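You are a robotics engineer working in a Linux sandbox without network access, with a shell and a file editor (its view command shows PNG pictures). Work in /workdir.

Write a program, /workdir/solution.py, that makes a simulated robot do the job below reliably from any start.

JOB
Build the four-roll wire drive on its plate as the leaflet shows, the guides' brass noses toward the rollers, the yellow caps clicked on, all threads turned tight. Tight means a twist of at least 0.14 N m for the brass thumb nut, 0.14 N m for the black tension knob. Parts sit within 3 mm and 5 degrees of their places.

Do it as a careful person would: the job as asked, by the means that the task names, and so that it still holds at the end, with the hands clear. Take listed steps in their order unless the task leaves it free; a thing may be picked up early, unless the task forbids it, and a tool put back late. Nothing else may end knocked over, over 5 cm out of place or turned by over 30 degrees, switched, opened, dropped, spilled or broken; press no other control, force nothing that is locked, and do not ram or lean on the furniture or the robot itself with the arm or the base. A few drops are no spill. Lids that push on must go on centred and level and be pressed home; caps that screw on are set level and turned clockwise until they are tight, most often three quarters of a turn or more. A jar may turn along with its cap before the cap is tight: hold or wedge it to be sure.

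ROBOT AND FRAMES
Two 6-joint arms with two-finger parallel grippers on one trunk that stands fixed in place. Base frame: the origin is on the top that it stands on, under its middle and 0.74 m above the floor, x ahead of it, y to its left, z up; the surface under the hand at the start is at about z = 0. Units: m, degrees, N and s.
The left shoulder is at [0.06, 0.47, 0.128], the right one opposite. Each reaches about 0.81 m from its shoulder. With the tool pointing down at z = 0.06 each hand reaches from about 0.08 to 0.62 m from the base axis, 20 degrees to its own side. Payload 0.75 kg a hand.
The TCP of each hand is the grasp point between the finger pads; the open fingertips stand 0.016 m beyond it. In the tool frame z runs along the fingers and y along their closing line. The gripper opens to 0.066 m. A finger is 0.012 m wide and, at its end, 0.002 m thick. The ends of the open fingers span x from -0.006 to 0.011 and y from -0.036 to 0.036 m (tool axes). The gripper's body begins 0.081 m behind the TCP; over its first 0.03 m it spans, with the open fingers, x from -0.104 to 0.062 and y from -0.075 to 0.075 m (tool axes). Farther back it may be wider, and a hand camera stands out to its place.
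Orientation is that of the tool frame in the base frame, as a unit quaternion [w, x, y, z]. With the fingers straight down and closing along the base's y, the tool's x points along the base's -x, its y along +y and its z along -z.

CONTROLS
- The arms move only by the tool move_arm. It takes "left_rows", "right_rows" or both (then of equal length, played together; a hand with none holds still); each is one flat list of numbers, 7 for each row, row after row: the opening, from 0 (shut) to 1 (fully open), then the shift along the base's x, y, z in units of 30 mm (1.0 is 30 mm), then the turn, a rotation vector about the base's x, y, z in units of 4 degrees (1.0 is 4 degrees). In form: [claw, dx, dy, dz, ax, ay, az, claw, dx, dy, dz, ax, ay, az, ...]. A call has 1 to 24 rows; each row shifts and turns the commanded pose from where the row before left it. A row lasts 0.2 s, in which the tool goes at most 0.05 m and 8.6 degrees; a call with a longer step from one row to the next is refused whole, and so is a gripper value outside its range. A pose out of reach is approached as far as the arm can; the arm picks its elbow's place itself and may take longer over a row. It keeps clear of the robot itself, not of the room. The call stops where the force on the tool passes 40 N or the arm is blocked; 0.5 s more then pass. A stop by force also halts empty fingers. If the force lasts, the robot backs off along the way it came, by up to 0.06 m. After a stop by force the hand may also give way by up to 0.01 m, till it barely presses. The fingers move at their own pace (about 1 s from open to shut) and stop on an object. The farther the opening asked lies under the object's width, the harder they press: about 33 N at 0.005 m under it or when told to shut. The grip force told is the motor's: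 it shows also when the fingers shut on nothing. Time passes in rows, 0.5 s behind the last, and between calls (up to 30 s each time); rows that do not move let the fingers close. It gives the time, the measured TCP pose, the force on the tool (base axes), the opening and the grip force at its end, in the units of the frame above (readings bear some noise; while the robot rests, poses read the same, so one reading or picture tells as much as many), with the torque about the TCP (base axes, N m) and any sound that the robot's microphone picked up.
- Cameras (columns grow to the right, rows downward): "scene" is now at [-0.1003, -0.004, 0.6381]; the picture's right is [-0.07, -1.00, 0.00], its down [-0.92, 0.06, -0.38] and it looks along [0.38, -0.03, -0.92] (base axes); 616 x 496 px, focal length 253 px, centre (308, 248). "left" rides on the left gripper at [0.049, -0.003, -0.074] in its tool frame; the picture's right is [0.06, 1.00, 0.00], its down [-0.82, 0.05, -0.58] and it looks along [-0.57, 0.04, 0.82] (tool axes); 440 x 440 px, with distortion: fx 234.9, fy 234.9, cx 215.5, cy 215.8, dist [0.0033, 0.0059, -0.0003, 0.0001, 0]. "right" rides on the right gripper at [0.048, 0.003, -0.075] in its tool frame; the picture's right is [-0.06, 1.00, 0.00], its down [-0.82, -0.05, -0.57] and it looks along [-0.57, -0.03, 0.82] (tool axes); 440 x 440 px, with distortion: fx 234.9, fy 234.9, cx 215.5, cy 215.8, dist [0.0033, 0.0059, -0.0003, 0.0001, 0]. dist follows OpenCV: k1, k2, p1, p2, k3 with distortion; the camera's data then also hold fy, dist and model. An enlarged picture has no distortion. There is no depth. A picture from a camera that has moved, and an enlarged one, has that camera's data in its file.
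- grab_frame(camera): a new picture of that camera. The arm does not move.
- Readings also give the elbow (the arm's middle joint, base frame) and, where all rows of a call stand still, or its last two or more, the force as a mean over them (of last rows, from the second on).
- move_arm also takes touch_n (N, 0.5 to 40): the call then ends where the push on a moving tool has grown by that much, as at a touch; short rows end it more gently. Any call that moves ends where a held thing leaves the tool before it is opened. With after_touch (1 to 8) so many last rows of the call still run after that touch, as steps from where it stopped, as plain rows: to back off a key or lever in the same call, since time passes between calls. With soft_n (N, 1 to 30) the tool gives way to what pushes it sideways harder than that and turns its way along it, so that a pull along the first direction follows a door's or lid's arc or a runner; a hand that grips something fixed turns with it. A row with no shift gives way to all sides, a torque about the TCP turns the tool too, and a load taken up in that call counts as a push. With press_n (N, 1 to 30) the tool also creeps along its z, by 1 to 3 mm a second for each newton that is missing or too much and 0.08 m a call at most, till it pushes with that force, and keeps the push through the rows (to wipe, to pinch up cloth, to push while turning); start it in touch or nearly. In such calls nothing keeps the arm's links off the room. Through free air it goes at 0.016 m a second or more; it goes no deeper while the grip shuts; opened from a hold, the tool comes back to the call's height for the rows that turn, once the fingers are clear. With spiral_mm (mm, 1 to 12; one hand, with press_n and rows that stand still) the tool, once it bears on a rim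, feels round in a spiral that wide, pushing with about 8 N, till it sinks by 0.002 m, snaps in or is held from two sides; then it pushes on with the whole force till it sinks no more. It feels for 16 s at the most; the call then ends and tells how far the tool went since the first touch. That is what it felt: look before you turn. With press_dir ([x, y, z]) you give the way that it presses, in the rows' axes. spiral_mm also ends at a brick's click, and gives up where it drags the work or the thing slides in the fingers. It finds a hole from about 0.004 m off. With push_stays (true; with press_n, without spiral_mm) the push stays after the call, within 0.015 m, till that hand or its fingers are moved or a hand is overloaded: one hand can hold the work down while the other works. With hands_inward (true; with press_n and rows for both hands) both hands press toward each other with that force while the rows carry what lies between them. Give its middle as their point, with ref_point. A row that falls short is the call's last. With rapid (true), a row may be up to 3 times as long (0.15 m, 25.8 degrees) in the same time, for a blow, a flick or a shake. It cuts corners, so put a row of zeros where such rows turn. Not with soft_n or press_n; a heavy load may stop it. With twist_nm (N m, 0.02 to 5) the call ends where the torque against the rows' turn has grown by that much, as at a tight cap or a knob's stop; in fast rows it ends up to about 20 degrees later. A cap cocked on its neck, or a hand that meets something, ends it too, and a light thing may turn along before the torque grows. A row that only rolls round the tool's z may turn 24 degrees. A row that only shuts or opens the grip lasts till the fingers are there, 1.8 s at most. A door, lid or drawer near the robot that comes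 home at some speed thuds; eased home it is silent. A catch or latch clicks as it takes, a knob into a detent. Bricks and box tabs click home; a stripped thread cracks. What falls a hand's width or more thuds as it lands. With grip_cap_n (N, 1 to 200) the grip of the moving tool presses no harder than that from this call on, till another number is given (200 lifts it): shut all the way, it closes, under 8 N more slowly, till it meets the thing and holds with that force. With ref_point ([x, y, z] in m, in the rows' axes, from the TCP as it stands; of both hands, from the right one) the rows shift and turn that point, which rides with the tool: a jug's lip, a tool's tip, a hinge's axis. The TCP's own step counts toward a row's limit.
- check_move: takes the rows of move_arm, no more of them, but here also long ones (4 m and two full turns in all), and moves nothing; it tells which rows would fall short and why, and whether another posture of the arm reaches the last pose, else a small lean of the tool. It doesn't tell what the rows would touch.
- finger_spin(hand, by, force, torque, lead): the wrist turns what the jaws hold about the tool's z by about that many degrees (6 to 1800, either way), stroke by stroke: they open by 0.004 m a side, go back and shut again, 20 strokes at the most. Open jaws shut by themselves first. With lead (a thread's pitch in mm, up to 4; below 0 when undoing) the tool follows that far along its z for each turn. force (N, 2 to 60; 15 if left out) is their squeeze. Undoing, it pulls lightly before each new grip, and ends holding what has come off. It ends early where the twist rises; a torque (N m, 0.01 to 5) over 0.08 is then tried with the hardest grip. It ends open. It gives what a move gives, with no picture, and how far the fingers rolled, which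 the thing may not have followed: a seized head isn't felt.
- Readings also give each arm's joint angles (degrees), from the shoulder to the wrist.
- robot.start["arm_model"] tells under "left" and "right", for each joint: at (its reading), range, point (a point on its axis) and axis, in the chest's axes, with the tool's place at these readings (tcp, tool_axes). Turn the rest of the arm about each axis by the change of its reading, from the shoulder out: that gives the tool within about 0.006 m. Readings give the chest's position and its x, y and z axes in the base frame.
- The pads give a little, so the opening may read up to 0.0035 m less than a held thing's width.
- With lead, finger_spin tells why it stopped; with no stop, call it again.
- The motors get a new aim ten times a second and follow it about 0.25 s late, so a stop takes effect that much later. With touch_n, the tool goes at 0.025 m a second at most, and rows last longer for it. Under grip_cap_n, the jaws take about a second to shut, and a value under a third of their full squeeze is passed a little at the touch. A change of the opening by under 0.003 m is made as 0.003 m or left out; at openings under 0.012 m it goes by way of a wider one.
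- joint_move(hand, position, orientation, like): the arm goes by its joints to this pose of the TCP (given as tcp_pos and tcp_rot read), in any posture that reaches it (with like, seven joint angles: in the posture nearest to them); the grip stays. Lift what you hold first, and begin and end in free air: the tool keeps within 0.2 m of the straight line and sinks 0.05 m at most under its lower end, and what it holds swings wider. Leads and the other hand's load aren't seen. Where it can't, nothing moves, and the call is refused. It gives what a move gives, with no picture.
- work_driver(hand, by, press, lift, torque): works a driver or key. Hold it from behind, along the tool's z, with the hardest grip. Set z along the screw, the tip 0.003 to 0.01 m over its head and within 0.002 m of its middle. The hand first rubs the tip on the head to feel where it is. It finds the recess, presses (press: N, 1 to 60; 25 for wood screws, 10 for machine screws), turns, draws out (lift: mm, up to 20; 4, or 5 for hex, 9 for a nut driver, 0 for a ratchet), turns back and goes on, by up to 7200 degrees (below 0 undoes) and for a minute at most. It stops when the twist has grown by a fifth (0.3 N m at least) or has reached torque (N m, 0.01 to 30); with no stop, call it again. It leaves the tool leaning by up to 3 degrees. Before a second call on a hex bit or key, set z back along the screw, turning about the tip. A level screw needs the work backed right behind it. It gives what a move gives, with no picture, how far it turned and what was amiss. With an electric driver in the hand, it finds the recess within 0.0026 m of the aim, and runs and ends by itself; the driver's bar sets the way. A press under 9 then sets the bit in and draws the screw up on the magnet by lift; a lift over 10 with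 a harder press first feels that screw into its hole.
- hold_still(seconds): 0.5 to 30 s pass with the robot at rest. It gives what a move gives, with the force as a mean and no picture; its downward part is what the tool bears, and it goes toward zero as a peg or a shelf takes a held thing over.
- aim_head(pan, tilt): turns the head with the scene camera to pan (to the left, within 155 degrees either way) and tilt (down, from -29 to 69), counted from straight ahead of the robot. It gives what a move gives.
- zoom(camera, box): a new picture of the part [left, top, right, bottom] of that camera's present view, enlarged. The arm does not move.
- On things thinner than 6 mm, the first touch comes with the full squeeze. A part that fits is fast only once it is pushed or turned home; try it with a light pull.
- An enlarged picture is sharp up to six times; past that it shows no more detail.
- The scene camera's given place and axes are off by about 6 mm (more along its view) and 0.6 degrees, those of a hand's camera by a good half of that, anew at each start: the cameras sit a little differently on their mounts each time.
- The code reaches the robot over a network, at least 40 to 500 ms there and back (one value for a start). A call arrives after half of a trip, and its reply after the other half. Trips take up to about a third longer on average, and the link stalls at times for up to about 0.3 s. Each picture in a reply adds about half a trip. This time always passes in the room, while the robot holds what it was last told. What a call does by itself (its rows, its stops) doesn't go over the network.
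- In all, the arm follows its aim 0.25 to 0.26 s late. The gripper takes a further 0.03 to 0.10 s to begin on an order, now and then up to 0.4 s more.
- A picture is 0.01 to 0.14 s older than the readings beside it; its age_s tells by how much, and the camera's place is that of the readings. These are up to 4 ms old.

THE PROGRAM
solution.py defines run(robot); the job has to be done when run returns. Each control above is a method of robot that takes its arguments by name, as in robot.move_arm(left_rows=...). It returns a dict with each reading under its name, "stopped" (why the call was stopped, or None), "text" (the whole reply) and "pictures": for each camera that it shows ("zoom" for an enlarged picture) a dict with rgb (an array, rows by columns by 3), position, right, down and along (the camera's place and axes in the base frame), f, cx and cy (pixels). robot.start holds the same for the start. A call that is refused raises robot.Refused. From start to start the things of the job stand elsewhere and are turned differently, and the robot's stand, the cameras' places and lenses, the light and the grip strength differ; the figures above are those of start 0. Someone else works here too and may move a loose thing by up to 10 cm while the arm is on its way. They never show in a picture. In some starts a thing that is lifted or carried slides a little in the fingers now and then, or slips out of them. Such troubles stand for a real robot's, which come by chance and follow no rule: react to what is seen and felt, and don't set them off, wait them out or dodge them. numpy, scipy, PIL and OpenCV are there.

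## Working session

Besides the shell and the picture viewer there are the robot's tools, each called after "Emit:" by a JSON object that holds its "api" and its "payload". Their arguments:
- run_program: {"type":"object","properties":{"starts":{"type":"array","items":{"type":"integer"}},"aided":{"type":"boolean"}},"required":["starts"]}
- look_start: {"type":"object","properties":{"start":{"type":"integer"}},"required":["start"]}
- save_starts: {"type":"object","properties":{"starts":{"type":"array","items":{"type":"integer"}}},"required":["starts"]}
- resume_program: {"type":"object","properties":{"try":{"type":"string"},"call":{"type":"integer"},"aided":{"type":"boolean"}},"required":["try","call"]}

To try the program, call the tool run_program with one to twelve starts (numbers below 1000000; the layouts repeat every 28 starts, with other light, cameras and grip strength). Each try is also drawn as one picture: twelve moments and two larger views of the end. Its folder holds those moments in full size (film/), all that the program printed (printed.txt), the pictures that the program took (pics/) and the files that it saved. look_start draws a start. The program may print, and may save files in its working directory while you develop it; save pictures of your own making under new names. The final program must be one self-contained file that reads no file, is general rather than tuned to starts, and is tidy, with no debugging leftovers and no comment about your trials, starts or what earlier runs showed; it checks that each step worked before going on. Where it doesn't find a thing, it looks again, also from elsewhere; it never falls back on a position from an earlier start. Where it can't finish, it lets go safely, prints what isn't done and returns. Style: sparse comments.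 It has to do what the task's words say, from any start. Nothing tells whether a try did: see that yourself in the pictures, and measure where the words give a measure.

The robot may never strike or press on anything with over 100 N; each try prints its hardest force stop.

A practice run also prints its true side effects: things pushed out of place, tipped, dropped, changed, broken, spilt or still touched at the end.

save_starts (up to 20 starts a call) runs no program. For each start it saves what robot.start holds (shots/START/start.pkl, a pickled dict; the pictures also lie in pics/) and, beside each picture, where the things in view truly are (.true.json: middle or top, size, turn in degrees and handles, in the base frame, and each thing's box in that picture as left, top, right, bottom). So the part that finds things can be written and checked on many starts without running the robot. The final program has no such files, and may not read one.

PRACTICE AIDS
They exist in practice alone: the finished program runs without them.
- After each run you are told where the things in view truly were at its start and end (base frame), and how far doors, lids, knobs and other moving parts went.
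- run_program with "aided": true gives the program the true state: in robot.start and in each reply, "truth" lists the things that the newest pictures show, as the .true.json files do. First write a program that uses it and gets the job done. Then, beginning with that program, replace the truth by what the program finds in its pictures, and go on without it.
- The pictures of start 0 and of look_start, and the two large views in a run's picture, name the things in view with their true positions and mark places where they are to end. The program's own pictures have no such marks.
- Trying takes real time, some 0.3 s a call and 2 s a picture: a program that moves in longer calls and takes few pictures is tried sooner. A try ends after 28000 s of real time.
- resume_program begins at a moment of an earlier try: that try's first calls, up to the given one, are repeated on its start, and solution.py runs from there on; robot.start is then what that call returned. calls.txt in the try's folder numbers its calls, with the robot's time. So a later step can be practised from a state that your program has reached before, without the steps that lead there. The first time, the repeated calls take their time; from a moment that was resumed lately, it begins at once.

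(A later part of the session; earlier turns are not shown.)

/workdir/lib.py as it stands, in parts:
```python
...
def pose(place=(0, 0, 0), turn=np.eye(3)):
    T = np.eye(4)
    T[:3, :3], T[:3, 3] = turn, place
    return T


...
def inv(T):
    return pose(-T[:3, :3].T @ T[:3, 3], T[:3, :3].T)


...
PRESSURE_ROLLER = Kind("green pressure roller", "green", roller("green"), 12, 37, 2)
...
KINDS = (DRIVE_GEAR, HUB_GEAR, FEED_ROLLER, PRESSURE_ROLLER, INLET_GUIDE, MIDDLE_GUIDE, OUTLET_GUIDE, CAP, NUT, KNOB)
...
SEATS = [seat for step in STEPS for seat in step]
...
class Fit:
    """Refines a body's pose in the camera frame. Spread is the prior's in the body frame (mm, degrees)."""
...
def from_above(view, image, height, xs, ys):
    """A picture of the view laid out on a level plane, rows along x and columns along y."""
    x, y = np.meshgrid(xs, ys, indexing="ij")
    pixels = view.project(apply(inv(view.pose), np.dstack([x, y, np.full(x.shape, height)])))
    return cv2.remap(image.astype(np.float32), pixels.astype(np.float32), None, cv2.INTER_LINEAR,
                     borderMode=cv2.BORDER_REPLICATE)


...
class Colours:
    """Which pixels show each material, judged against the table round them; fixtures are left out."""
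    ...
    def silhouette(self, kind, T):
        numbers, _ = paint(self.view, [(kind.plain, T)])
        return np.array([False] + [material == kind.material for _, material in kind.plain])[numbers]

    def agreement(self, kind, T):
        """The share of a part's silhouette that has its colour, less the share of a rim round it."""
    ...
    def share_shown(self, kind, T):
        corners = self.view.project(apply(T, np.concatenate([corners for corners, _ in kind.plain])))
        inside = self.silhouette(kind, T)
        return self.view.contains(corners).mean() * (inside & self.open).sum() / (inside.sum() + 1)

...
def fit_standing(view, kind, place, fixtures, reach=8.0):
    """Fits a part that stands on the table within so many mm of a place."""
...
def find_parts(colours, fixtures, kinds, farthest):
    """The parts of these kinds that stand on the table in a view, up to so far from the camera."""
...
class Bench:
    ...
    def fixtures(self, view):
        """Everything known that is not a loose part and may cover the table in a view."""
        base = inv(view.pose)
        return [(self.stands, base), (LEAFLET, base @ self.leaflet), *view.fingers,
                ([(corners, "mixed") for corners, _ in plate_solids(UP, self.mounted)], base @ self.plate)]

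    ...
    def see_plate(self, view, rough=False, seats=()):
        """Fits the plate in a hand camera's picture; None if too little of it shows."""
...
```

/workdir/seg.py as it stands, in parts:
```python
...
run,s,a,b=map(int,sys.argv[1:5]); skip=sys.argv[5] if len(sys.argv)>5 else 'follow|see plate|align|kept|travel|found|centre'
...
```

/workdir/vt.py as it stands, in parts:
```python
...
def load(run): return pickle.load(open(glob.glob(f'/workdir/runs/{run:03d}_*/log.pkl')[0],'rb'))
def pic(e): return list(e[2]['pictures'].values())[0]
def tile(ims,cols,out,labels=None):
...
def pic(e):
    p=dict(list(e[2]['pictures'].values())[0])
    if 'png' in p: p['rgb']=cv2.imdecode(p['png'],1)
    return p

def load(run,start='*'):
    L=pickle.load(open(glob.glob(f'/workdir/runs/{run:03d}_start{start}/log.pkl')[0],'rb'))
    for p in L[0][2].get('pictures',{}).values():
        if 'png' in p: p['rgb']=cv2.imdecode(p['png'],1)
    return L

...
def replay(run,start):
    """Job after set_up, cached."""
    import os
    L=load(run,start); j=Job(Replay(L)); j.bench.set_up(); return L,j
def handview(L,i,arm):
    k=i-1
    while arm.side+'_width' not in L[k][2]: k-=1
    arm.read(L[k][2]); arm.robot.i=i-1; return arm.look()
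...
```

```bash
cd /workdir; cat src/e_detect.py src/e_grasp.py; cat vt.py rep.py seg.py t24.py mk.sh
```

```text
# ---------------------------------------------------------------- finding things in pictures

def from_above(view, image, height, xs, ys):
    """A picture of the view laid out on a level plane, rows along x and columns along y."""
    x, y = np.meshgrid(xs, ys, indexing="ij")
    pixels = view.project(apply(inv(view.pose), np.dstack([x, y, np.full(x.shape, height)])))
    return cv2.remap(image.astype(np.float32), pixels.astype(np.float32), None, cv2.INTER_LINEAR,
                     borderMode=cv2.BORDER_REPLICATE)


def spot_plate(view):
    """The plate's rough pose, by matching the pattern of its bars, tenons and washers."""
    def detail(image):
        image = np.log(image + 20)
        return image - cv2.GaussianBlur(image, (0, 0), 8)

    xs, ys = np.arange(0, 640, 2.0), np.arange(-420, 420, 2.0)
    image = detail(from_above(view, view.smooth, PLATE_HEIGHT + 3, xs, ys))
    marks = [(corners, MATERIALS[m][0]) for corners, m in plate_solids(UP) if m in ("black", "brass")]
    matches = []
    for yaw in range(-180, 180, 4):
        pattern = np.full((140, 140, 3), MATERIALS["plate"][0], np.float32)
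        for corners, colour in marks:
            cells = apply(upright((140, 140, 0), yaw), corners)[:, 1::-1] / 2
            cv2.fillConvexPoly(pattern, cv2.convexHull(np.round(cells * 8).astype(np.int32)), colour, shift=3)
        _, score, _, (j, i) = cv2.minMaxLoc(cv2.matchTemplate(image, detail(pattern), cv2.TM_CCORR))
        matches.append((score, xs[i] + 140, ys[j] + 140, yaw))
    _, x, y, yaw = max(matches)
    return upright((x, y, PLATE_HEIGHT), yaw)


def spot_leaflet(view, plate):
    """The leaflet's pose, from the long bright edge of its foot behind the plate."""
    xs, ys = plate[0, 3] + np.arange(190, 420, 2.0), np.arange(-480, 480, 2.0)
    grey = np.log(from_above(view, view.smooth.mean(2), 0, xs, ys) + 20)
    rise = np.clip(np.gradient(grey, axis=0), -0.02, 0.08)
    matches = []
    for yaw in np.arange(-10, 10.1, 0.5):
        edge = np.zeros((41, 211), np.float32)
        slant = round(105 * np.sin(yaw * DEG))
        cv2.line(edge, (0, 20 + slant), (210, 20 - slant), 1.0)
        _, score, _, (j, i) = cv2.minMaxLoc(cv2.matchTemplate(rise, edge, cv2.TM_CCORR))
        matches.append((score, xs[i + 20], ys[j + 105], yaw))
    _, x, y, yaw = max(matches)
    return upright((x, y, 0), yaw) @ pose(turn=rot([0, LEAFLET_LEAN * DEG, 0]))


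class Colours:
    """Which pixels show each material, judged against the table round them; fixtures are left out."""

    def __init__(self, view, fixtures):
        self.view = view
        hidden = (paint(view, fixtures)[0] > 0).astype(np.uint8)
        hidden[[0, -1]] = hidden[:, [0, -1]] = 1
        self.open = cv2.dilate(hidden, np.ones((3, 3))) == 0
        small, usable = view.smooth[::4, ::4] + 1, self.open[::4, ::4]
        grey = small.mean(2)
        table = np.median(small[usable & (grey >= np.percentile(grey[usable], 25))], axis=0)
        for blur, least, most in ((25, 0.55, 1.6), (12, 0.7, 1.2), (6, 0.75, 1.12)):
            ratio = small / table
            bare = usable & (ratio.min(2) > least) & (ratio.max(2) < most) & (np.ptp(ratio, axis=2) < 0.15)
            weight = np.dstack([bare] * 3).astype(np.float32)
            table = ((cv2.GaussianBlur(small * weight, (0, 0), blur) + 0.01 * table)
                     / (cv2.GaussianBlur(weight, (0, 0), blur) + 0.01))
        r, g, b = np.moveaxis((view.smooth + 1) / cv2.resize(table, tuple(view.size)), 2, 0)
        golden = (r > 1.03 * g) & (r < 1.5 * g) & (r > 0.3)
        self.masks = {name: mask & self.open for name, mask in {
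            "black": np.maximum(np.maximum(r, g), b) < 0.6 - 1.5 * np.maximum(abs(r - b) - 0.08, 0),
            "cream": (r > 1.09 * b) & (r < 1.5 * b) & (g > 1.03 * b) & (g > 0.55),
            "white": (b > 1.2) & (r < 1.1 * b),
            "red": (r > 1.45 * g) & (b > 0.78 * g) & (r > 0.5),
            "orange": (r > 1.55 * g) & (b < 0.78 * g) & (r > 0.4),
            "green": (g > 1.25 * r) & (g > 1.12 * b) & (g > 0.35),
            "blue": (b > 1.3 * r) & (b > 1.08 * g) & (b > 0.4),
            "yellow": golden & (g > 2.2 * b),
            "brass": golden & (g > 1.35 * b) & (g < 3.8 * b),
        }.items()}

    def silhouette(self, kind, T):
        numbers, _ = paint(self.view, [(kind.plain, T)])
        return np.array([False] + [material == kind.material for _, material in kind.plain])[numbers]

    def agreement(self, kind, T):
        """The share of a part's silhouette that has its colour, less the share of a rim round it."""
        inside = self.silhouette(kind, T)
        rim = cv2.dilate(inside.astype(np.uint8), None, iterations=int(3 * self.view.f / T[2, 3]) + 1) > inside
        mask, shown = self.masks[kind.material], (inside & self.open).sum()
        if shown < max(0.25 * inside.sum(), 30):
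            return 0.0
        return mask[inside].sum() / shown - mask[rim].sum() / ((rim & self.open).sum() + 1)

    def share_shown(self, kind, T):
        corners = self.view.project(apply(T, np.concatenate([corners for corners, _ in kind.plain])))
        inside = self.silhouette(kind, T)
        return self.view.contains(corners).mean() * (inside & self.open).sum() / (inside.sum() + 1)

    def rules_out(self, part):
        """Whether the place of a part shows clearly and has nothing of its colour."""
        T = inv(self.view.pose) @ part.pose
        if not 50 < T[2, 3] < 2.0 * self.view.f or self.share_shown(part.kind, T) < 0.7:
            return False
        return self.masks[part.kind.material][self.silhouette(part.kind, T)].mean() < 0.1

    def nose_evidence(self, kind, T):
        """Positive where brass shows at the place of a guide's nose, negative where it should and does not."""
        nose = (paint(self.view, [(kind.plain, T)])[0] == 1) & self.open
        return (self.masks["brass"][nose] - 0.2).sum()


class Part:
    """A loose part, with how sure the look was that placed it."""

    def __init__(self, kind, T, score=1.0):
        self.kind, self.pose, self.score = kind, T, score

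    @property
    def middle(self):
        return apply(self.pose, UP * self.kind.height / 2)

    def distance(self, place):
        return np.hypot(*(self.middle - place)[:2])


def fit_standing(view, kind, place, fixtures, reach=8.0):
    """Fits a part that stands on the table within so many mm of a place."""
    yaws = np.arange(0, kind.period, 15) if kind.is_guide else [0]
    guesses = [inv(view.pose) @ upright((*place[:2], 0), yaw) for yaw in yaws]
    scale = view.f / guesses[0][2, 3]
    T, _ = sweep(view, kind.plain, guesses, reach * scale, max(1.0, scale), before=fixtures)
    return Fit(view, kind.plain, T, [5, 5, 0.5, 0.2, 0.2, 10], (max(3, 2 * scale), 2.5, 2), before=fixtures, spacing=2.0)


def find_parts(colours, fixtures, kinds, farthest):
    """The parts of these kinds that stand on the table in a view, up to so far from the camera."""
    view, found = colours.view, []
    xs, ys = np.arange(-45, 720, 3.0), np.arange(-600, 630, 3.0)
    for kind in kinds:
        coloured_height = kind.height * (1.0 if kind.material in ("white", "red", "green") else 0.5)
        density = cv2.GaussianBlur(from_above(view, colours.masks[kind.material], coloured_height, xs, ys), (0, 0), 3.6)
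        for i, j in np.argwhere((density > 0.15) & (density < 0.995) & (density == cv2.dilate(density, np.ones((9, 9))))):
            seen_at = apply(inv(view.pose), (xs[i], ys[j], coloured_height))
            if not view.contains(view.project(seen_at), 4) or seen_at[2] < 50 or np.linalg.norm(seen_at) > farthest:
                continue
            fit = fit_standing(view, kind, (xs[i], ys[j]), fixtures, 10)
            T, agreement = fit.T, colours.agreement(kind, fit.T)
            if agreement < 0.35 or fit.support < 0.35 or abs((view.pose @ T)[2, 3]) > 5:
                continue
            if kind.period == 360:
                T = max((T, T @ upright((0, 0, 0), 180)), key=lambda T: colours.nose_evidence(kind, T))
            score = (2 * agreement + fit.support) / 3 * (0.6 + 0.4 * colours.share_shown(kind, T))
            T = view.pose @ T
            found.append(Part(kind, upright(T[:3, 3], yaw_of(T) if kind.is_guide else 0), score))
            found[-1].dbg = (agreement, fit.support) #D
    return found


def distinct(parts):
    """The surest of those parts that claim the same place."""
    kept = []
    for part in sorted(parts, key=lambda part: -part.score):
        if all(part.distance(other.middle) > 20 for other in kept):
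            kept.append(part)
    return kept


# ---------------------------------------------------------------- grasps and the room they need

LEANS = (0, 10, -10, 20, -20, 30, -30)
PAD_DEPTH = 12.0


class Obstacle:
    """The upright box or cylinder round a solid, reaching down without end."""

    def __init__(self, corners, T, owner=None):
        low, high = corners.min(0), corners.max(0)
        middle, half = (low + high)[:2] / 2, (high - low)[:2] / 2
        is_round = np.linalg.norm(corners[:, :2] - middle, axis=1).max() < 1.05 * half.min()
        self.radius = half.min() if is_round else 0.0
        self.half, self.owner = half - self.radius, owner
        self.to_own = inv(T @ pose((*middle, high[2])))

    def distance(self, points):
        p = apply(self.to_own, points)
        beyond = np.abs(p[..., :2]) - self.half
        side = np.linalg.norm(np.maximum(beyond, 0), axis=-1) + np.minimum(beyond.max(-1), 0) - self.radius
        return np.hypot(np.maximum(side, 0), np.maximum(p[..., 2], 0)) + np.minimum(np.maximum(side, p[..., 2]), 0)


def clearance(obstacles, points, enough=30.0):
    """The least distance of each set of points (the last two axes) from the obstacles."""
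    flat = points.reshape(-1, 3)
    least = np.full(len(flat), enough)
    for obstacle in obstacles:
        near = np.abs(flat @ obstacle.to_own[0, :3] + obstacle.to_own[0, 3]) < obstacle.half[0] + obstacle.radius + enough
        if near.any():
            least[near] = np.minimum(least[near], obstacle.distance(flat[near]))
    return least.reshape(points.shape[:-1]).min(-1)


def finger_points(opening):
    """Points along the fingers' edges, most closely toward their tips."""
    (lower, _), _, (upper, _), _ = fingers(opening)
    rim = np.r_[np.eye(4), [[0, 0.5, 0, 0.5]]]
    shares = np.r_[0:0.5:0.06, 0.6:1.01:0.2][:, None, None]
    points = np.r_[(rim @ (lower[:4] * (1 - shares) + lower[4:] * shares)).reshape(-1, 3), upper]
    return np.r_[points, points * [1, -1, 1]]


class Grasp:
    """A way to hold a part: the hand turned about the part's axis and leaning about its closing line.

    With a skew the hand comes down askew to a guide, which the fingers turn straight as they shut.
    """

    def __init__(self, kind, turn, lean, skew=0):
        self.kind, self.turn, self.lean, self.skew = kind, turn, lean, skew
        lengthwise = kind.is_guide and turn % 180 != 0
        self.width, height = (23.0, 26.0) if lengthwise else (kind.grip_width, kind.grip_height)
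        self.span = self.width + 0.4 * abs(skew)
        self.frame = upright((0, 0, height + FINGERTIP - PAD_DEPTH), turn)
        self.hold = pose((0 if kind in THREADED else 2.5, 0, PAD_DEPTH)) @ inv(tool_at((0, 0, 0), 0, lean))
        self.style = (lean, turn % kind.period if kind.is_guide else 0)
        self.awkwardness = (lean / 20) ** 2 + 4 * lengthwise + abs(skew) / 4
        self.opening = FULL_OPENING

    def tool(self, T):
        """The tool's pose for the part at pose T."""
        return T @ upright((0, 0, 0), self.skew) @ self.frame @ inv(self.hold)


def best_grasps(arms, obstacles, kind, T, lift, gaps, leans=LEANS, skews=(0,)):
    """For each arm and style of grasp, the cost and the best grasp that is free from a pose to so far above it."""
    turns = [(turn, skew) for turn in range(0, 360, 90 if kind.is_guide else 15) for skew in skews
             if not skew or kind.is_guide and turn % 180 == 0]
    grasps = [Grasp(kind, turn, lean, skew) for lean in leans for turn, skew in turns]
    tools = np.array([grasp.tool(T) for grasp in grasps])
    close = [obstacle for obstacle in obstacles if obstacle.distance(T[:3, 3]) < 130]
    body_room = clearance(obstacles, np.array([apply(tool, HAND) for tool in tools]))
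    finger_room = np.array([clearance(close, np.array([apply(tool, finger_points(grasp.span + 2 * gap))
                                                       for grasp, tool in zip(grasps, tools)])) for gap in gaps])
    margins = np.minimum(finger_room, 1.5 * np.array(gaps)[:, None])
    best = {}
    for grasp, tool, room, margin in zip(grasps, tools, body_room, margins.T):
        grasp.opening = grasp.span + 2 * gaps[margin.argmax()]
        grasp.room = margin.max()
        if room < 10 or grasp.room < 1.5:
            continue
        for arm in arms:
            ease = min(arm.ease(tool), arm.ease(raised(tool, lift)))
            if ease < 0:
                continue
            twist = wrap(yaw_of(T) + grasp.turn - arm.bearing(T[:3, 3])[0])
            cost = grasp.awkwardness + 12 / grasp.room + 20 / room + 12 / (ease + 4) + (twist / 120) ** 2
            if cost < best.get((arm, grasp.style), (np.inf,))[0]:
                best[arm, grasp.style] = cost, grasp
    return best


from lib import *
import pickle,glob
from PIL import Image
np.set_printoptions(suppress=True,precision=2,linewidth=220)
def load(run): return pickle.load(open(glob.glob(f'/workdir/runs/{run:03d}_*/log.pkl')[0],'rb'))
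def pic(e): return list(e[2]['pictures'].values())[0]
def tile(ims,cols,out,labels=None):
    w=max(i.shape[1] for i in ims); h=max(i.shape[0] for i in ims)
    rows=(len(ims)+cols-1)//cols
    o=np.zeros((h*rows,w*cols,3),np.uint8)
    for k,i in enumerate(ims):
        i=np.ascontiguousarray(i).copy()
        if labels is not None: cv2.putText(i,str(labels[k]),(3,14),0,0.5,(255,255,0),1)
        o[(k//cols)*h:(k//cols)*h+i.shape[0],(k%cols)*w:(k%cols)*w+i.shape[1]]=i
    Image.fromarray(o).save('/workdir/v/'+out+'.png')
def draw(view,fits,s=1,gam=0.7):
    im=cv2.resize((255*(view.rgb/255.)**gam).astype('u1'),None,fx=s,fy=s)
    for f in fits:
        if not hasattr(f,'line'): continue
        px=(view.project(apply(f.T,f.line.points))+0.5)*s-0.5
        for p,g in zip(np.round(px).astype(int),f.good):
            if 0<=p[1]<im.shape[0] and 0<=p[0]<im.shape[1]: im[p[1],p[0]]=(0,255,0) if g else (255,0,255)
    return im
def readT(r,h):
    q=r[h+'_tcp_rot']; return pose(np.array(r[h+'_tcp_pos'])*1e3,Rotation.from_quat([*q[1:],q[0]]).as_matrix())
def pic(e):
    p=dict(list(e[2]['pictures'].values())[0])
    if 'png' in p: p['rgb']=cv2.imdecode(p['png'],1)
    return p

def load(run,start='*'):
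    L=pickle.load(open(glob.glob(f'/workdir/runs/{run:03d}_start{start}/log.pkl')[0],'rb'))
    for p in L[0][2].get('pictures',{}).values():
        if 'png' in p: p['rgb']=cv2.imdecode(p['png'],1)
    return L

import lib
lib.log=lambda *a:None
class Replay:
    class Refused(Exception): pass
    def __init__(s,L): s.L=L; s.i=0; s.start=L[0][2]
    def __getattr__(s,n):
        if n.startswith('__'): raise AttributeError(n)
        def f(**k):
            s.i+=1
            while s.L[s.i][0]!=n: s.i+=1
            e=s.L[s.i]; r=dict(e[2])
            if n=='zoom': r['pictures']={'zoom':pic(e)}
            return r
        return f
def replay(run,start):
    """Job after set_up, cached."""
    import os
    L=load(run,start); j=Job(Replay(L)); j.bench.set_up(); return L,j
def handview(L,i,arm):
    k=i-1
    while arm.side+'_width' not in L[k][2]: k-=1
    arm.read(L[k][2]); arm.robot.i=i-1; return arm.look()
def flat(view,T,z,half=27,res=0.08,rings=(),gain=None):
    """picture laid on plane z of the part at camera pose T"""
    import copy; v=copy.copy(view); v.pose=inv(T); xs=np.arange(-half,half,res)
    im=from_above(v,v.rgb,z,xs,xs); lo,hi=np.percentile(im,[1,97 if gain is None else gain]); im=np.clip((im-lo)/(hi-lo)*255,0,255).astype('u1'); c=len(xs)//2
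    for r in range(1,int(half)):
        for dx,dy in((1,0),(-1,0),(0,1),(0,-1)):
            cv2.circle(im,(int(round(c+dx*r/res)),int(round(c+dy*r/res))),2 if r%5==0 else 1,(255,0,0) if r%5==0 else (0,255,0),-1)
    return im
def commands(L,arm):
    """yields (index, joint commands of rows, q after (reading), precise q or None)"""
    aim=None
    for i,(n,k,r) in enumerate(L):
        if n=='joint_move' and k['hand']==arm.side:
            o=k['orientation']; aim=pose(np.array(k['position'])*1e3,Rotation.from_quat([*o[1:],o[0]]).as_matrix())
        if n=='move_arm' and arm.side+'_rows' in k:
            C=[]
            for row in np.reshape(k[arm.side+'_rows'],(-1,7)):
                aim=pose(aim[:3,3]+row[1:4]*30,rot(row[4:]*4*DEG)@aim[:3,:3]); C.append(arm.inverse(aim))
            arm.read(r); q=arm.q; p=None
            if i+1<len(L) and L[i+1][0]=='zoom' and L[i+1][1]['camera']==arm.side:
                P=L[i+1][2]['pictures']['zoom']; ax=np.array([P[k] for k in ("right","down","along")],float).T
                p=arm.inverse(pose(np.array(P['position'])*1e3,Rotation.from_matrix(ax).as_matrix())@inv(arm.reported_mount))
            yield i,np.array(C),q,p
import sys,glob,re
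for d in sorted(glob.glob(f'/workdir/runs/{int(sys.argv[1]):03d}_start*')):
    if len(sys.argv)>3 and d.split('start')[-1] not in sys.argv[3:]: continue
    pat=sys.argv[2] if len(sys.argv)>2 and sys.argv[2] else 'TROUBLE|Error|DONE|RELAY|heard: (?!snap)|Trouble:'
    L=open(d+'/dev.txt').read().split('\n')
    print('==',d.split('/')[-1],sum('MOUNTED' in l for l in L),'mounted')
    for l in L:
        if re.search(pat,l): print(re.sub(' +',' ',l).replace('; the commanded pose is now the measured one','').replace('[ ','[')[:230])
import sys,glob,re
run,s,a,b=map(int,sys.argv[1:5]); skip=sys.argv[5] if len(sys.argv)>5 else 'follow|see plate|align|kept|travel|found|centre'
n=0
for l in open(f'/workdir/runs/{run:03d}_start{s}/dev.txt'):
    m=re.match(r'\[(\d+) ',l)
    l=re.sub(r"'stops so far[^']*',? ?",'',l)
    if m and a<=int(m.group(1))<=b and not re.search(skip,l) and not l.strip().endswith('[]'):
        n+=1
        if n>45: print('...'); break
        print(re.sub(' +',' ',l.strip()).replace('; the commanded pose is now the measured one','').replace('[ ','[').replace('np.float64','')[:180])
from vt import *
ims=[];lab=[]
for s,idx in ((7,(284,286,79,94,364)),(12,(152,194)),(4,(320,355)),(2,(486,584,998))):
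    L=load(16,s)
    for i in idx: ims.append(pic(L[i])['rgb']); lab.append(f'{s}:{i}')
tile(ims,4,'a',lab)
#!/bin/bash
cd /workdir; cat src/[a-y]_*.py > lib.py
```

```bash
cd /workdir; ./mk.sh; python seg.py 16 7 275 292 'follow|see plate|align|kept|travel'; grep -n "found green" runs/016_start7/dev.txt | head -12; cat > t25.py <<'E'
from vt import *
L,j=replay(16,7)
b=j.bench
i=284
arm=[a for a in b.arms if a.side==L[i][1]['camera']][0]
b.mounted=SEATS[:7]
v=handview(L,i,arm)
fx=b.fixtures(v)
c=Colours(v,fx)
print(find_parts(c,fx,[PRESSURE_ROLLER],230))
tile([v.rgb,np.dstack([c.open*255]*3).astype('u1'),np.dstack([c.masks['green']*255]*3).astype('u1')],3,'a')
E
python t25.py
```

```text
[278 0] PRESSED 3 12 [0.42 -0.41 12.12 -0.35 0.31 -0.03] [-0.3 -1.5 1.4]
[281 0] INSPECT green pressure roller (rear left) 0.41 0.93 131 0.92 0.88
[281 0] MOUNTED green pressure roller (rear left)
[281 0] plan green pressure roller (rear right) right [425.94 -137.65 4.81] pick 75 20 12.0 53.0
[284 0] plan green pressure roller (rear right) right [425.94 -137.65 4.81] pick 75 20 12.0 53.0
[286 0] at part 0.06 9 [425.87 -136.93 1.52]
[286 0] TROUBLE green pressure roller (rear right) the green pressure roller is not between the fingers
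[288 539] plan green pressure roller (rear right) right [425.94 -137.65 4.81] pick 75 20 12.0 53.0
[290 0] plan green pressure roller (rear right) right [425.94 -137.65 4.81] pick 75 20 12.0 53.0
[292 0] at part 0.03 4 [429.8 -137.33 2.93]
[292 0] TROUBLE green pressure roller (rear right) the green pressure roller is not between the fingers
44:[26 0]    found green pressure roller [ 424.13 -147.88    0.55] 0 0.86 [0.8 1. ]
49:[26 0]    found green pressure roller [497.05 -28.31   1.86] 0 0.78 [0.68 1.  ]
281:[177 0]    found green pressure roller [ 422.99 -147.47    1.99] 0 0.85 [0.78 1.  ]
284:[177 0]    found green pressure roller [497.09 -28.33   1.86] 0 0.79 [0.69 1.  ]
402:[253 0]    found green pressure roller [497.59 -27.37   1.23] 0 0.86 [0.8 1. ]
403:[253 0]    found green pressure roller [ 425.94 -137.65    4.81] 0 0.65 [0.65 1.  ]
478:[308 0]    found green pressure roller [ 425.58 -146.4    -0.55] 0 0.87 [0.81 1.  ]
483:[310 0]    found green pressure roller [ 425.57 -146.54   -1.  ] 0 0.9 [0.85 1.  ]
[]
```

View /workdir/v/a.png

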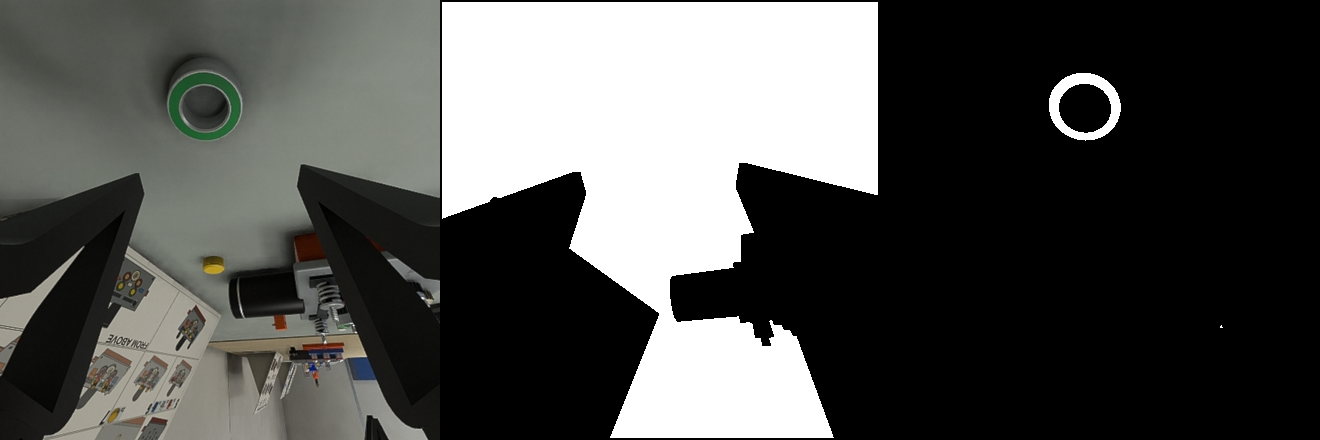

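```bash
cd /workdir; cat >> t25.py <<'E'
xs, ys = np.arange(-45, 720, 3.0), np.arange(-600, 630, 3.0)
kind=PRESSURE_ROLLER
density = cv2.GaussianBlur(from_above(v, c.masks['green'], 12, xs, ys), (0, 0), 3.6)
for i, j in np.argwhere((density > 0.1) & (density < 0.995) & (density == cv2.dilate(density, np.ones((9, 9))))):
    print(xs[i],ys[j],density[i,j])
    fit = fit_standing(v, kind, (xs[i], ys[j]), fx, 10)
    print(fit.support,fit.count,c.agreement(kind,fit.T),(v.pose@fit.T)[:3,3])
E
python t25.py; cat runs/016_start7/printed.txt | head; ls runs/016_start7
```

```text
[]
294.0 537.0 0.18495646
0.0 0 0.0 [294. 537.  -0.]
426.0 -141.0 0.2397056
0.25 33 0.9487358160349494 [ 425.85 -144.77   -5.19]
calls.txt
dev.txt
film
film.png
log.pkl
pics
printed.txt
solution.py
```

```bash
cd /workdir; grep -oh "heard: [^']*" runs/*/dev.txt | sort | uniq -c; grep -h TWISTS runs/01[3-6]*/dev.txt | sed 's/np.float64//g; s/[()]//g; s/, / /g; s/0\././g' | cut -c1-170; grep -h "gripped" runs/016_*/dev.txt | awk '{print $NF}' | sort -n | awk 'NR%8==1' | tr '\n' ' '
```

```text
      1 heard: pop
      4 heard: snap
[581 764] TWISTS [.29 .29 .3 .32 .39 .33 .24 .26 .21 .2 .26 .33 .34 .29 .26 .21 .18 .27 .32 .37 .29 .27 .26 .26 .17 .31 .33 .35 .31 .24] [ -1.06  -.79  23.31  -.23   .19 
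[632 818] TWISTS [.26 .32 .29 .24 .26 .32 .39 .35 .36 .32 .27 .22 .26 .35 .41 .35 .36 .29 .24 .25 .3 .39 .43 .39 .34 .29 .23 .26 .34 .42] [  .06  -2.45  21.66  -.86  -1.2
[729 973] TWISTS [.26 .26 .23 .28 .26 .3 .33 .42 .33 .35 .28 .26 .24 .26 .4 .43 .38 .34 .26 .22 .27 .29 .38 .35 .27 .31 .17 .16 .3 .38] [ -1.71  -.36  24.84   .94   .81 -
[823 1119] TWISTS [.41 .32 .25 .28 .18 .24 .31 .37 .37 .26 .23 .21 .2 .29 .34 .36 .31 .27 .24 .16 .23 .35 .34 .33 .32 .26 .15 .18 .26 .34] [  .89   1.62  23.55   .89   .0
[904 1259] TWISTS [.24 .25 .29 .3 .33 .36 .5 .47 .38 .41 .58 .67] [ .62 -1.43 24.79 -3.5  -.85 24.42] [-1.3 -1.8 -.2] 27.4
[995 1417] TWISTS [.25 .29 .33 .34 .29 .38 .32 .45 .51 .57] [ 1.84  1.18 25.24 -1.43 -1.3  36.23] [1.3 .5 .6] 27.5
[1025 1448] TWISTS [.23 .24 .33 .35 .34 .28 .39 .46 .55 .55] [ 1.37  1.68 25.87  .08 -.17 35.63] [2.8 3.3 .4] 27.4
[1056 1481] TWISTS [.26 .31 .31 .28 .33 .27 .34 .45 .58 .6] [ 1.07  .86 27.31 -.69  .51 35.88] [1.4 1.5 .5] 27.1
24.7 31.6 32.3 32.7 32.8 33.0 33.3 
```

```bash
cd /workdir; python rep.py 16 'PRESSED (25|32)|heard|ENTERED 32|INSPECT yellow|TROUBLE yellow' | cut -c1-170 | head -60
```

```text
== 016_start12 4 mounted
== 016_start2 18 mounted
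[416 0] ENTERED 32 [0.38 -0.21 25.58 0.85 -0.43 0.48] [2.6 7.8 0.4]
[419 0] PRESSED 25 24 [0.39 -0.31 24.73 0.59 -0.1 0.38] [1.2 8.3 -0.5]
[422 0] PRESSED 25 24 [0.42 -0.14 24.73 0.79 -0. 0.4 ] [-1.3 -2.8 0.6]
[423 564] TROUBLE yellow axle cap (rear left) the right arm did not get there: stopped in row 4 (right hand): the force on the tool passed its limit at 45 N (the readings
[433 0] ENTERED 32 [0.29 -0.38 28.88 0.4 0.88 0.17] [-0.6 -0.3 -0.5]
[434 574] TEXT move_arm ['heard: snap', 'stops so far: 1, the hardest at 45 N']
[436 0] PRESSED 25 24 [0.29 -0.17 24.88 0.85 0.56 0.18] [-4. -6.6 -11.3]
[439 0] INSPECT yellow axle cap (rear left) -0.73 0.68 57 0.94 0.91
[457 0] ENTERED 32 [0.28 -0.29 27.15 -0.21 -0.11 0.31] [0.7 1.2 -0.5]
[460 0] PRESSED 25 24 [0.33 -0.21 24.86 0.17 0.21 0.27] [1.3 3.6 -2.6]
[463 0] PRESSED 25 24 [0.25 -0.19 24.67 0.45 0.5 0.22] [0.5 1.4 -0.2]
[464 607] TROUBLE yellow axle cap (rear right) the right arm did not get there: stopped in row 4 (right hand): the force on the tool passed its limit at 44 N (the reading
[480 0] ENTERED 32 [0.19 0.21 26.51 -0.54 0.96 0.09] [0.6 0.4 0.6]
[481 622] TEXT move_arm ['heard: snap', 'stops so far: 2, the hardest at 45 N']
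[483 0] PRESSED 25 24 [0.19 -0.11 24.75 -0.83 1.18 0.12] [-2.2 -2.8 -5.8]
[484 623] TEXT move_arm ['heard: pop', 'stops so far: 2, the hardest at 45 N']
[486 0] INSPECT yellow axle cap (rear right) 1.21 0.64 56 0.95 0.93
== 016_start4 9 mounted
== 016_start7 9 mounted
```

```bash
cd /workdir; python seg.py 16 2 408 439 'see plate|align|kept|travel|found|centre|follow' ; python seg.py 16 2 454 487 'see plate|align|kept|travel|found|centre|follow'; grep -l "heard: snap" runs/*/dev.txt
```

```text
[414 556] PUSH yellow axle cap (rear left) [0.55 -0.13 25.62 0.86 -0.39 0.53] [2.6 7.8 0.4]
[416 0] ENTERED 32 [0.38 -0.21 25.58 0.85 -0.43 0.48] [2.6 7.8 0.4]
[418 0] hold 1 0.65 173 [1.57 -0.08 2.9 0.05 0.13 0.03] width 24.6
[419 0] PRESSED 25 24 [0.39 -0.31 24.73 0.59 -0.1 0.38] [1.2 8.3 -0.5]
[421 0] hold 1 0.61 160 [1.54 -0.07 3.09 0.06 0.68 0.08] width 24.6
[422 0] PRESSED 25 24 [0.42 -0.14 24.73 0.79 -0. 0.4 ] [-1.3 -2.8 0.6]
[423 564] TEXT move_arm ['stopped in row 4 (right hand): the force on the tool passed its limit at 45 N (the readings are from after the stop)']
[423 564] TROUBLE yellow axle cap (rear left) the right arm did not get there: stopped in row 4 (right hand): the force on the tool passed its limit at 45 N (the readings are from 
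[431 572] PUSH yellow axle cap (rear left) [-0.02 -0.54 28.74 0.27 0.88 0.16] [-0.6 -0.3 -0.5]
[432 0] hold 1 0.64 170 [1.65 -0.08 2.96 0.02 -0.27 0. ] width 24.6
[433 0] ENTERED 32 [0.29 -0.38 28.88 0.4 0.88 0.17] [-0.6 -0.3 -0.5]
[434 574] TEXT move_arm ['heard: snap', ]
[435 0] hold 2 0.61 170 [1.71 -0.06 2.96 -0.06 -1.12 -0.13] width 24.6
[436 0] PRESSED 25 24 [0.29 -0.17 24.88 0.85 0.56 0.18] [-4. -6.6 -11.3]
[439 0] INSPECT yellow axle cap (rear left) -0.73 0.68 57 0.94 0.91
[439 0] MOUNTED yellow axle cap (rear left)
[439 0] plan yellow axle cap (rear right) right [229.04 -218.39 -3.96] pick 60 0 12.0 42.0
[455 599] PUSH yellow axle cap (rear right) [0.31 -0.1 27.03 -0.27 -0.05 0.33] [0.7 1.2 -0.5]
[457 0] ENTERED 32 [0.28 -0.29 27.15 -0.21 -0.11 0.31] [0.7 1.2 -0.5]
[459 0] hold 1 0.72 209 [1.71 -0.07 2.9 0.01 -1.76 -0.4 ] width 24.2
[460 0] PRESSED 25 24 [0.33 -0.21 24.86 0.17 0.21 0.27] [1.3 3.6 -2.6]
[463 0] PRESSED 25 24 [0.25 -0.19 24.67 0.45 0.5 0.22] [0.5 1.4 -0.2]
[464 607] TEXT move_arm ['stopped in row 4 (right hand): the force on the tool passed its limit at 44 N (the readings are from after the stop)']
[464 607] TROUBLE yellow axle cap (rear right) the right arm did not get there: stopped in row 4 (right hand): the force on the tool passed its limit at 44 N (the readings are from
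[478 620] PUSH yellow axle cap (rear right) [0.19 -0.07 26.45 -0.67 0.98 0.12] [0.6 0.4 0.6]
[480 0] ENTERED 32 [0.19 0.21 26.51 -0.54 0.96 0.09] [0.6 0.4 0.6]
[481 622] TEXT move_arm ['heard: snap', ]
[483 0] PRESSED 25 24 [0.19 -0.11 24.75 -0.83 1.18 0.12] [-2.2 -2.8 -5.8]
[484 623] TEXT move_arm ['heard: pop', ]
[486 0] INSPECT yellow axle cap (rear right) 1.21 0.64 56 0.95 0.93
[486 0] MOUNTED yellow axle cap (rear right)
[486 0] plan brass thumb nut (front left) right [297.61 -229.7 -2. ] pick 45 0 12.0 40.0
runs/014_start10/dev.txt
runs/016_start2/dev.txt
```

```bash
cd /workdir; cat > t26.py <<'E'
from vt import *
L=load(16,2)
for i in list(range(412,438))+list(range(476,487)):
    n,k,r=L[i]
    if n=='move_arm':
        rows=np.reshape(k['right_rows'],(-1,7))
        print(i,len(rows),'dz cum',(np.cumsum(rows[:,3])*30).round(0)[:8],np.array(r['right_tcp_pos'])*1e3,r['right_ft_force'],r['right_width'],[l for l in r['text'].split('\n') if 'heard' in l])
ims=[pic(L[i])['rgb'] for i in (416,419,422,433,436,480,483,486)]
tile(ims,4,'a',(416,419,422,433,436,480,483,486))
E
python t26.py
```

```text
412 6 dz cum [-0. -0. -0. -0. -0. -0.] [237.   51.6 103.7] [0.1, 1.0, -0.6] 0.0248 []
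414 7 dz cum [-10. -13. -16. -19. -19. -19. -13.] [237.4  51.4  91.3] [2.6, 7.8, 0.4] 0.0248 []
417 6 dz cum [-28. -56. -56. -56. -17.  -0.] [237.3  50.7  85.8] [1.2, 8.3, -0.5] 0.0246 []
420 16 dz cum [-33. -61. -61. -61. -61. -61. -61. -61.] [237.2  50.8  85.7] [-1.3, -2.8, 0.6] 0.0246 []
423 7 dz cum [-34. -68. -68. -68. -44. -21.   0.] [237.2  50.6  85.7] [-1.0, -3.8, -0.4] 0.0246 []
424 6 dz cum [ 8. 17. 25. 33. 42. 50.] [237.7  50.6 135. ] [-3.1, -7.4, -2.1] 0.0246 []
426 5 dz cum [-14. -22. -22. -22. -26.] [237.9  50.1 100. ] [0.5, 3.3, -0.3] 0.0246 []
429 6 dz cum [-3. -3. -3. -3. -3. -3.] [236.6  51.   99.5] [0.7, 3.0, 0.8] 0.0246 []
431 7 dz cum [-10. -13. -16. -20. -20. -20. -13.] [237.3  50.4  90. ] [-0.6, -0.3, -0.5] 0.0246 []
434 6 dz cum [-25. -53. -53. -53. -14.   3.] [237.4  50.8  86.3] [-4.0, -6.6, -11.3] 0.0246 ['heard: snap']
437 1 dz cum [0.] [237.5  50.5  86.3] [0.2, 0.4, -1.6] 0.0346 []
476 4 dz cum [0. 0. 0. 0.] [236.6 -23.7  98.3] [-0.4, 1.8, -1.2] 0.0242 []
478 6 dz cum [-10. -14. -18. -18. -18. -12.] [236.9 -24.2  87.3] [0.6, 0.4, 0.6] 0.0242 []
481 6 dz cum [-22. -45. -45. -45. -13.   1.] [237.  -24.2  85.7] [-2.2, -2.8, -5.8] 0.0242 ['heard: snap']
484 1 dz cum [0.] [236.5 -23.7  86. ] [-1.0, 0.6, -1.4] 0.0353 ['heard: pop']
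485 7 dz cum [17. 27. 35. 37. 37. 37. 29.] [236.4 -25.8 114.9] [-1.3, -3.7, -1.3] 0.0353 []
```

View /workdir/v/a.png

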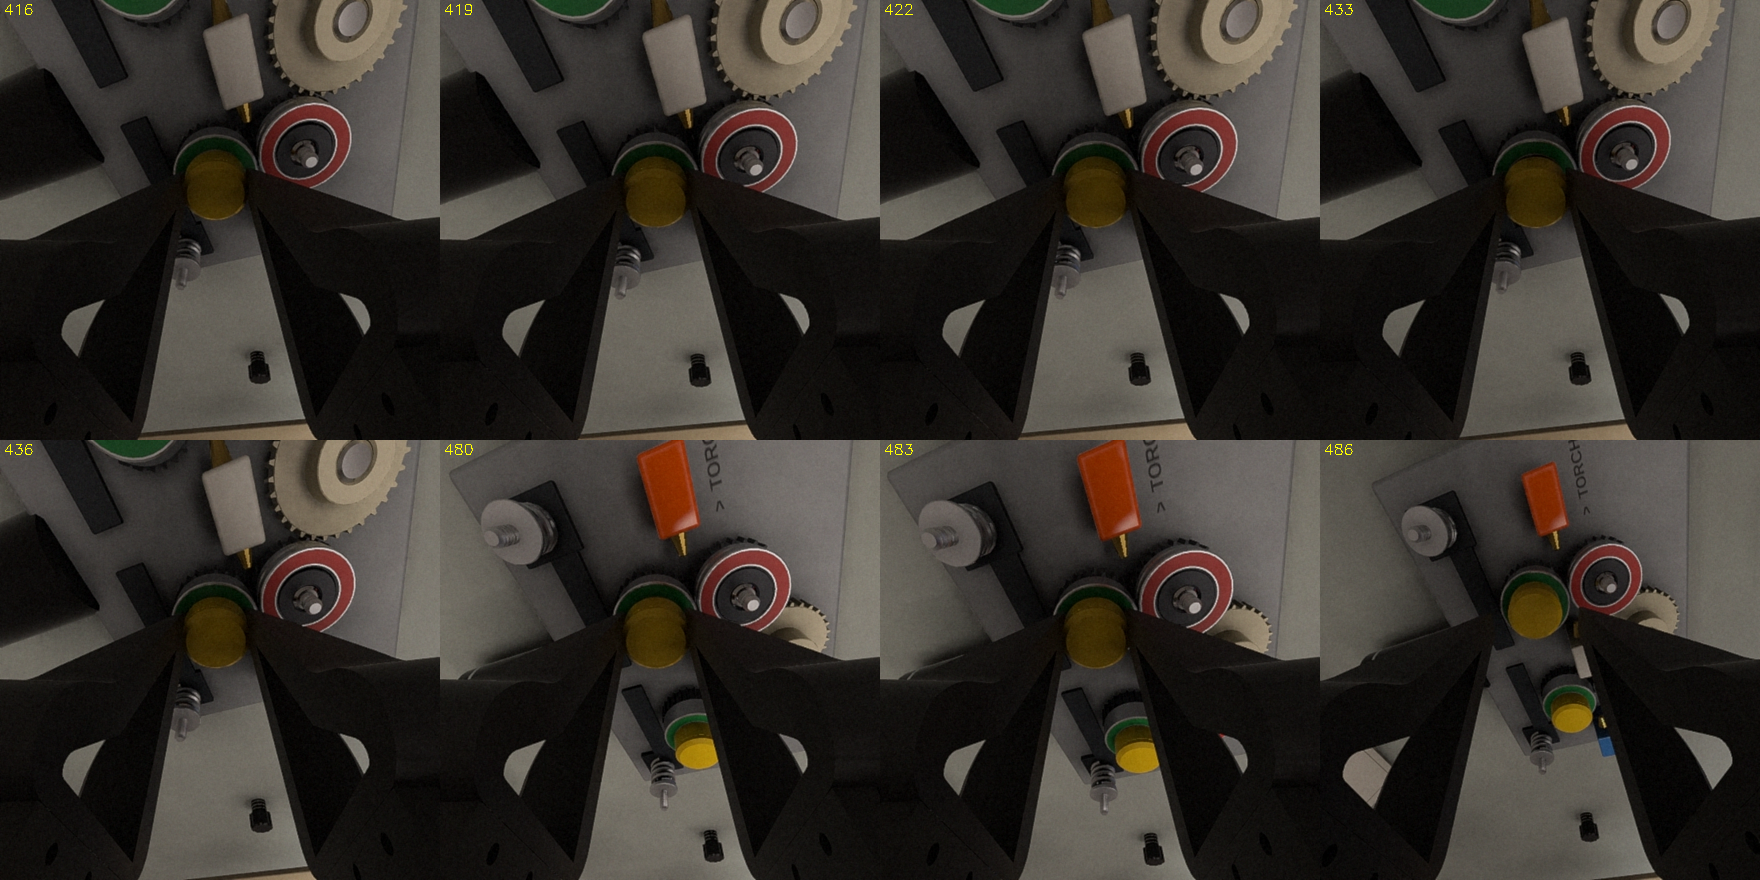

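```bash
cd /workdir; cat > t27.py <<'E'
from vt import *
import re,collections,sys
from multiprocessing import Pool
def one(s):
    L,j=replay(16,s); b=j.bench; out=[]
    for l in open(f'runs/016_start{s}/dev.txt'):
        m=re.match(r'\[(\d+) \d+\] INSPECT (.*\))',l)
        if not m: continue
        i=int(m.group(1)); k=[q.name for q in SEATS].index(m.group(2))
        arm=[a for a in b.arms if a.side==L[i][1]['camera']][0]
        b.mounted=SEATS[:k]; v=handview(L,i,arm)
        fit=b.see_plate(v,seats=[SEATS[k]])
        plate=fit.T if fit else inv(v.pose)@b.plate
        c=Colours(v,v.fingers)
        done=set()
        for kk,seat in list(enumerate(SEATS))[k:]:
            if kk>k:
                if tuple(seat.at) in done: continue
                done.add(tuple(seat.at))
            T=plate@seat.pose
            if c.share_shown(seat.kind,T)<0.6 : 
                if kk>k: continue
            f=Fit(v,seat.kind.plain,T,[0.3,0.3,0.5,0.1,0.1,1],(3,2),before=v.fingers,spacing=2.0)
            sh=c.masks[seat.kind.material][c.silhouette(seat.kind,T)&c.open].mean()
            out.append((seat.kind.name,kk==k,sh,f.support,fit is not None))
    return out
R=sum(Pool(4).map(one,(2,4,7,12)),[])
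for kind in KINDS:
    for p in (True,False):
        X=np.array([r[2:] for r in R if r[0]==kind.name and r[1]==p])
        if len(X): print(kind.name,p,len(X),'share',np.percentile(X[:,0],[0,50,100]),'support',np.percentile(X[:,1],[0,50,100]),X[:,2].mean())
E
time python t27.py
```

```text
cream drive gear True 4 share [0.95 0.99 0.99] support [0.42 0.46 0.52] 1.0
black hub gear True 19 share [0.86 0.92 0.95] support [0.39 0.53 0.68] 1.0
black hub gear False 34 share [0.   0.05 0.15] support [0.   0.07 0.23] 1.0
red feed roller True 6 share [0.84 0.9  0.98] support [0.99 1.   1.  ] 1.0
red feed roller False 29 share [0. 0. 0.] support [0.   0.03 0.11] 1.0
green pressure roller True 6 share [0.82 0.91 0.93] support [0.96 1.   1.  ] 1.0
green pressure roller False 24 share [0. 0. 0.] support [0.   0.02 0.13] 1.0
blue inlet guide True 1 share [1. 1. 1.] support [0.84 0.84 0.84] 0.0
blue inlet guide False 34 share [0. 0. 0.] support [0.   0.01 0.13] 1.0
white middle guide True 20 share [0.   0.04 0.64] support [0.53 0.74 0.84] 1.0
white middle guide False 29 share [0. 0. 0.] support [0.04 0.13 0.26] 1.0
orange outlet guide True 1 share [0.49 0.49 0.49] support [0.86 0.86 0.86] 0.0
orange outlet guide False 35 share [0. 0. 0.] support [0.   0.03 0.19] 0.9714285714285714
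yellow axle cap True 2 share [0.93 0.94 0.95] support [0.56 0.62 0.67] 1.0
yellow axle cap False 28 share [0. 0. 0.] support [0.09 0.21 0.46] 0.9285714285714286
brass thumb nut True 7 share [0.68 0.72 0.76] support [0.23 0.29 0.34] 0.8571428571428571
brass thumb nut False 44 share [0.   0.   0.03] support [0.   0.06 0.42] 0.9318181818181818
black tension knob True 6 share [0.93 0.96 0.97] support [0.5  0.57 0.65] 0.5
black tension knob False 36 share [0.   0.   0.13] support [0.01 0.07 0.33] 0.9166666666666666
real	0m20.267s
user	0m38.364s
sys	0m1.271s
```

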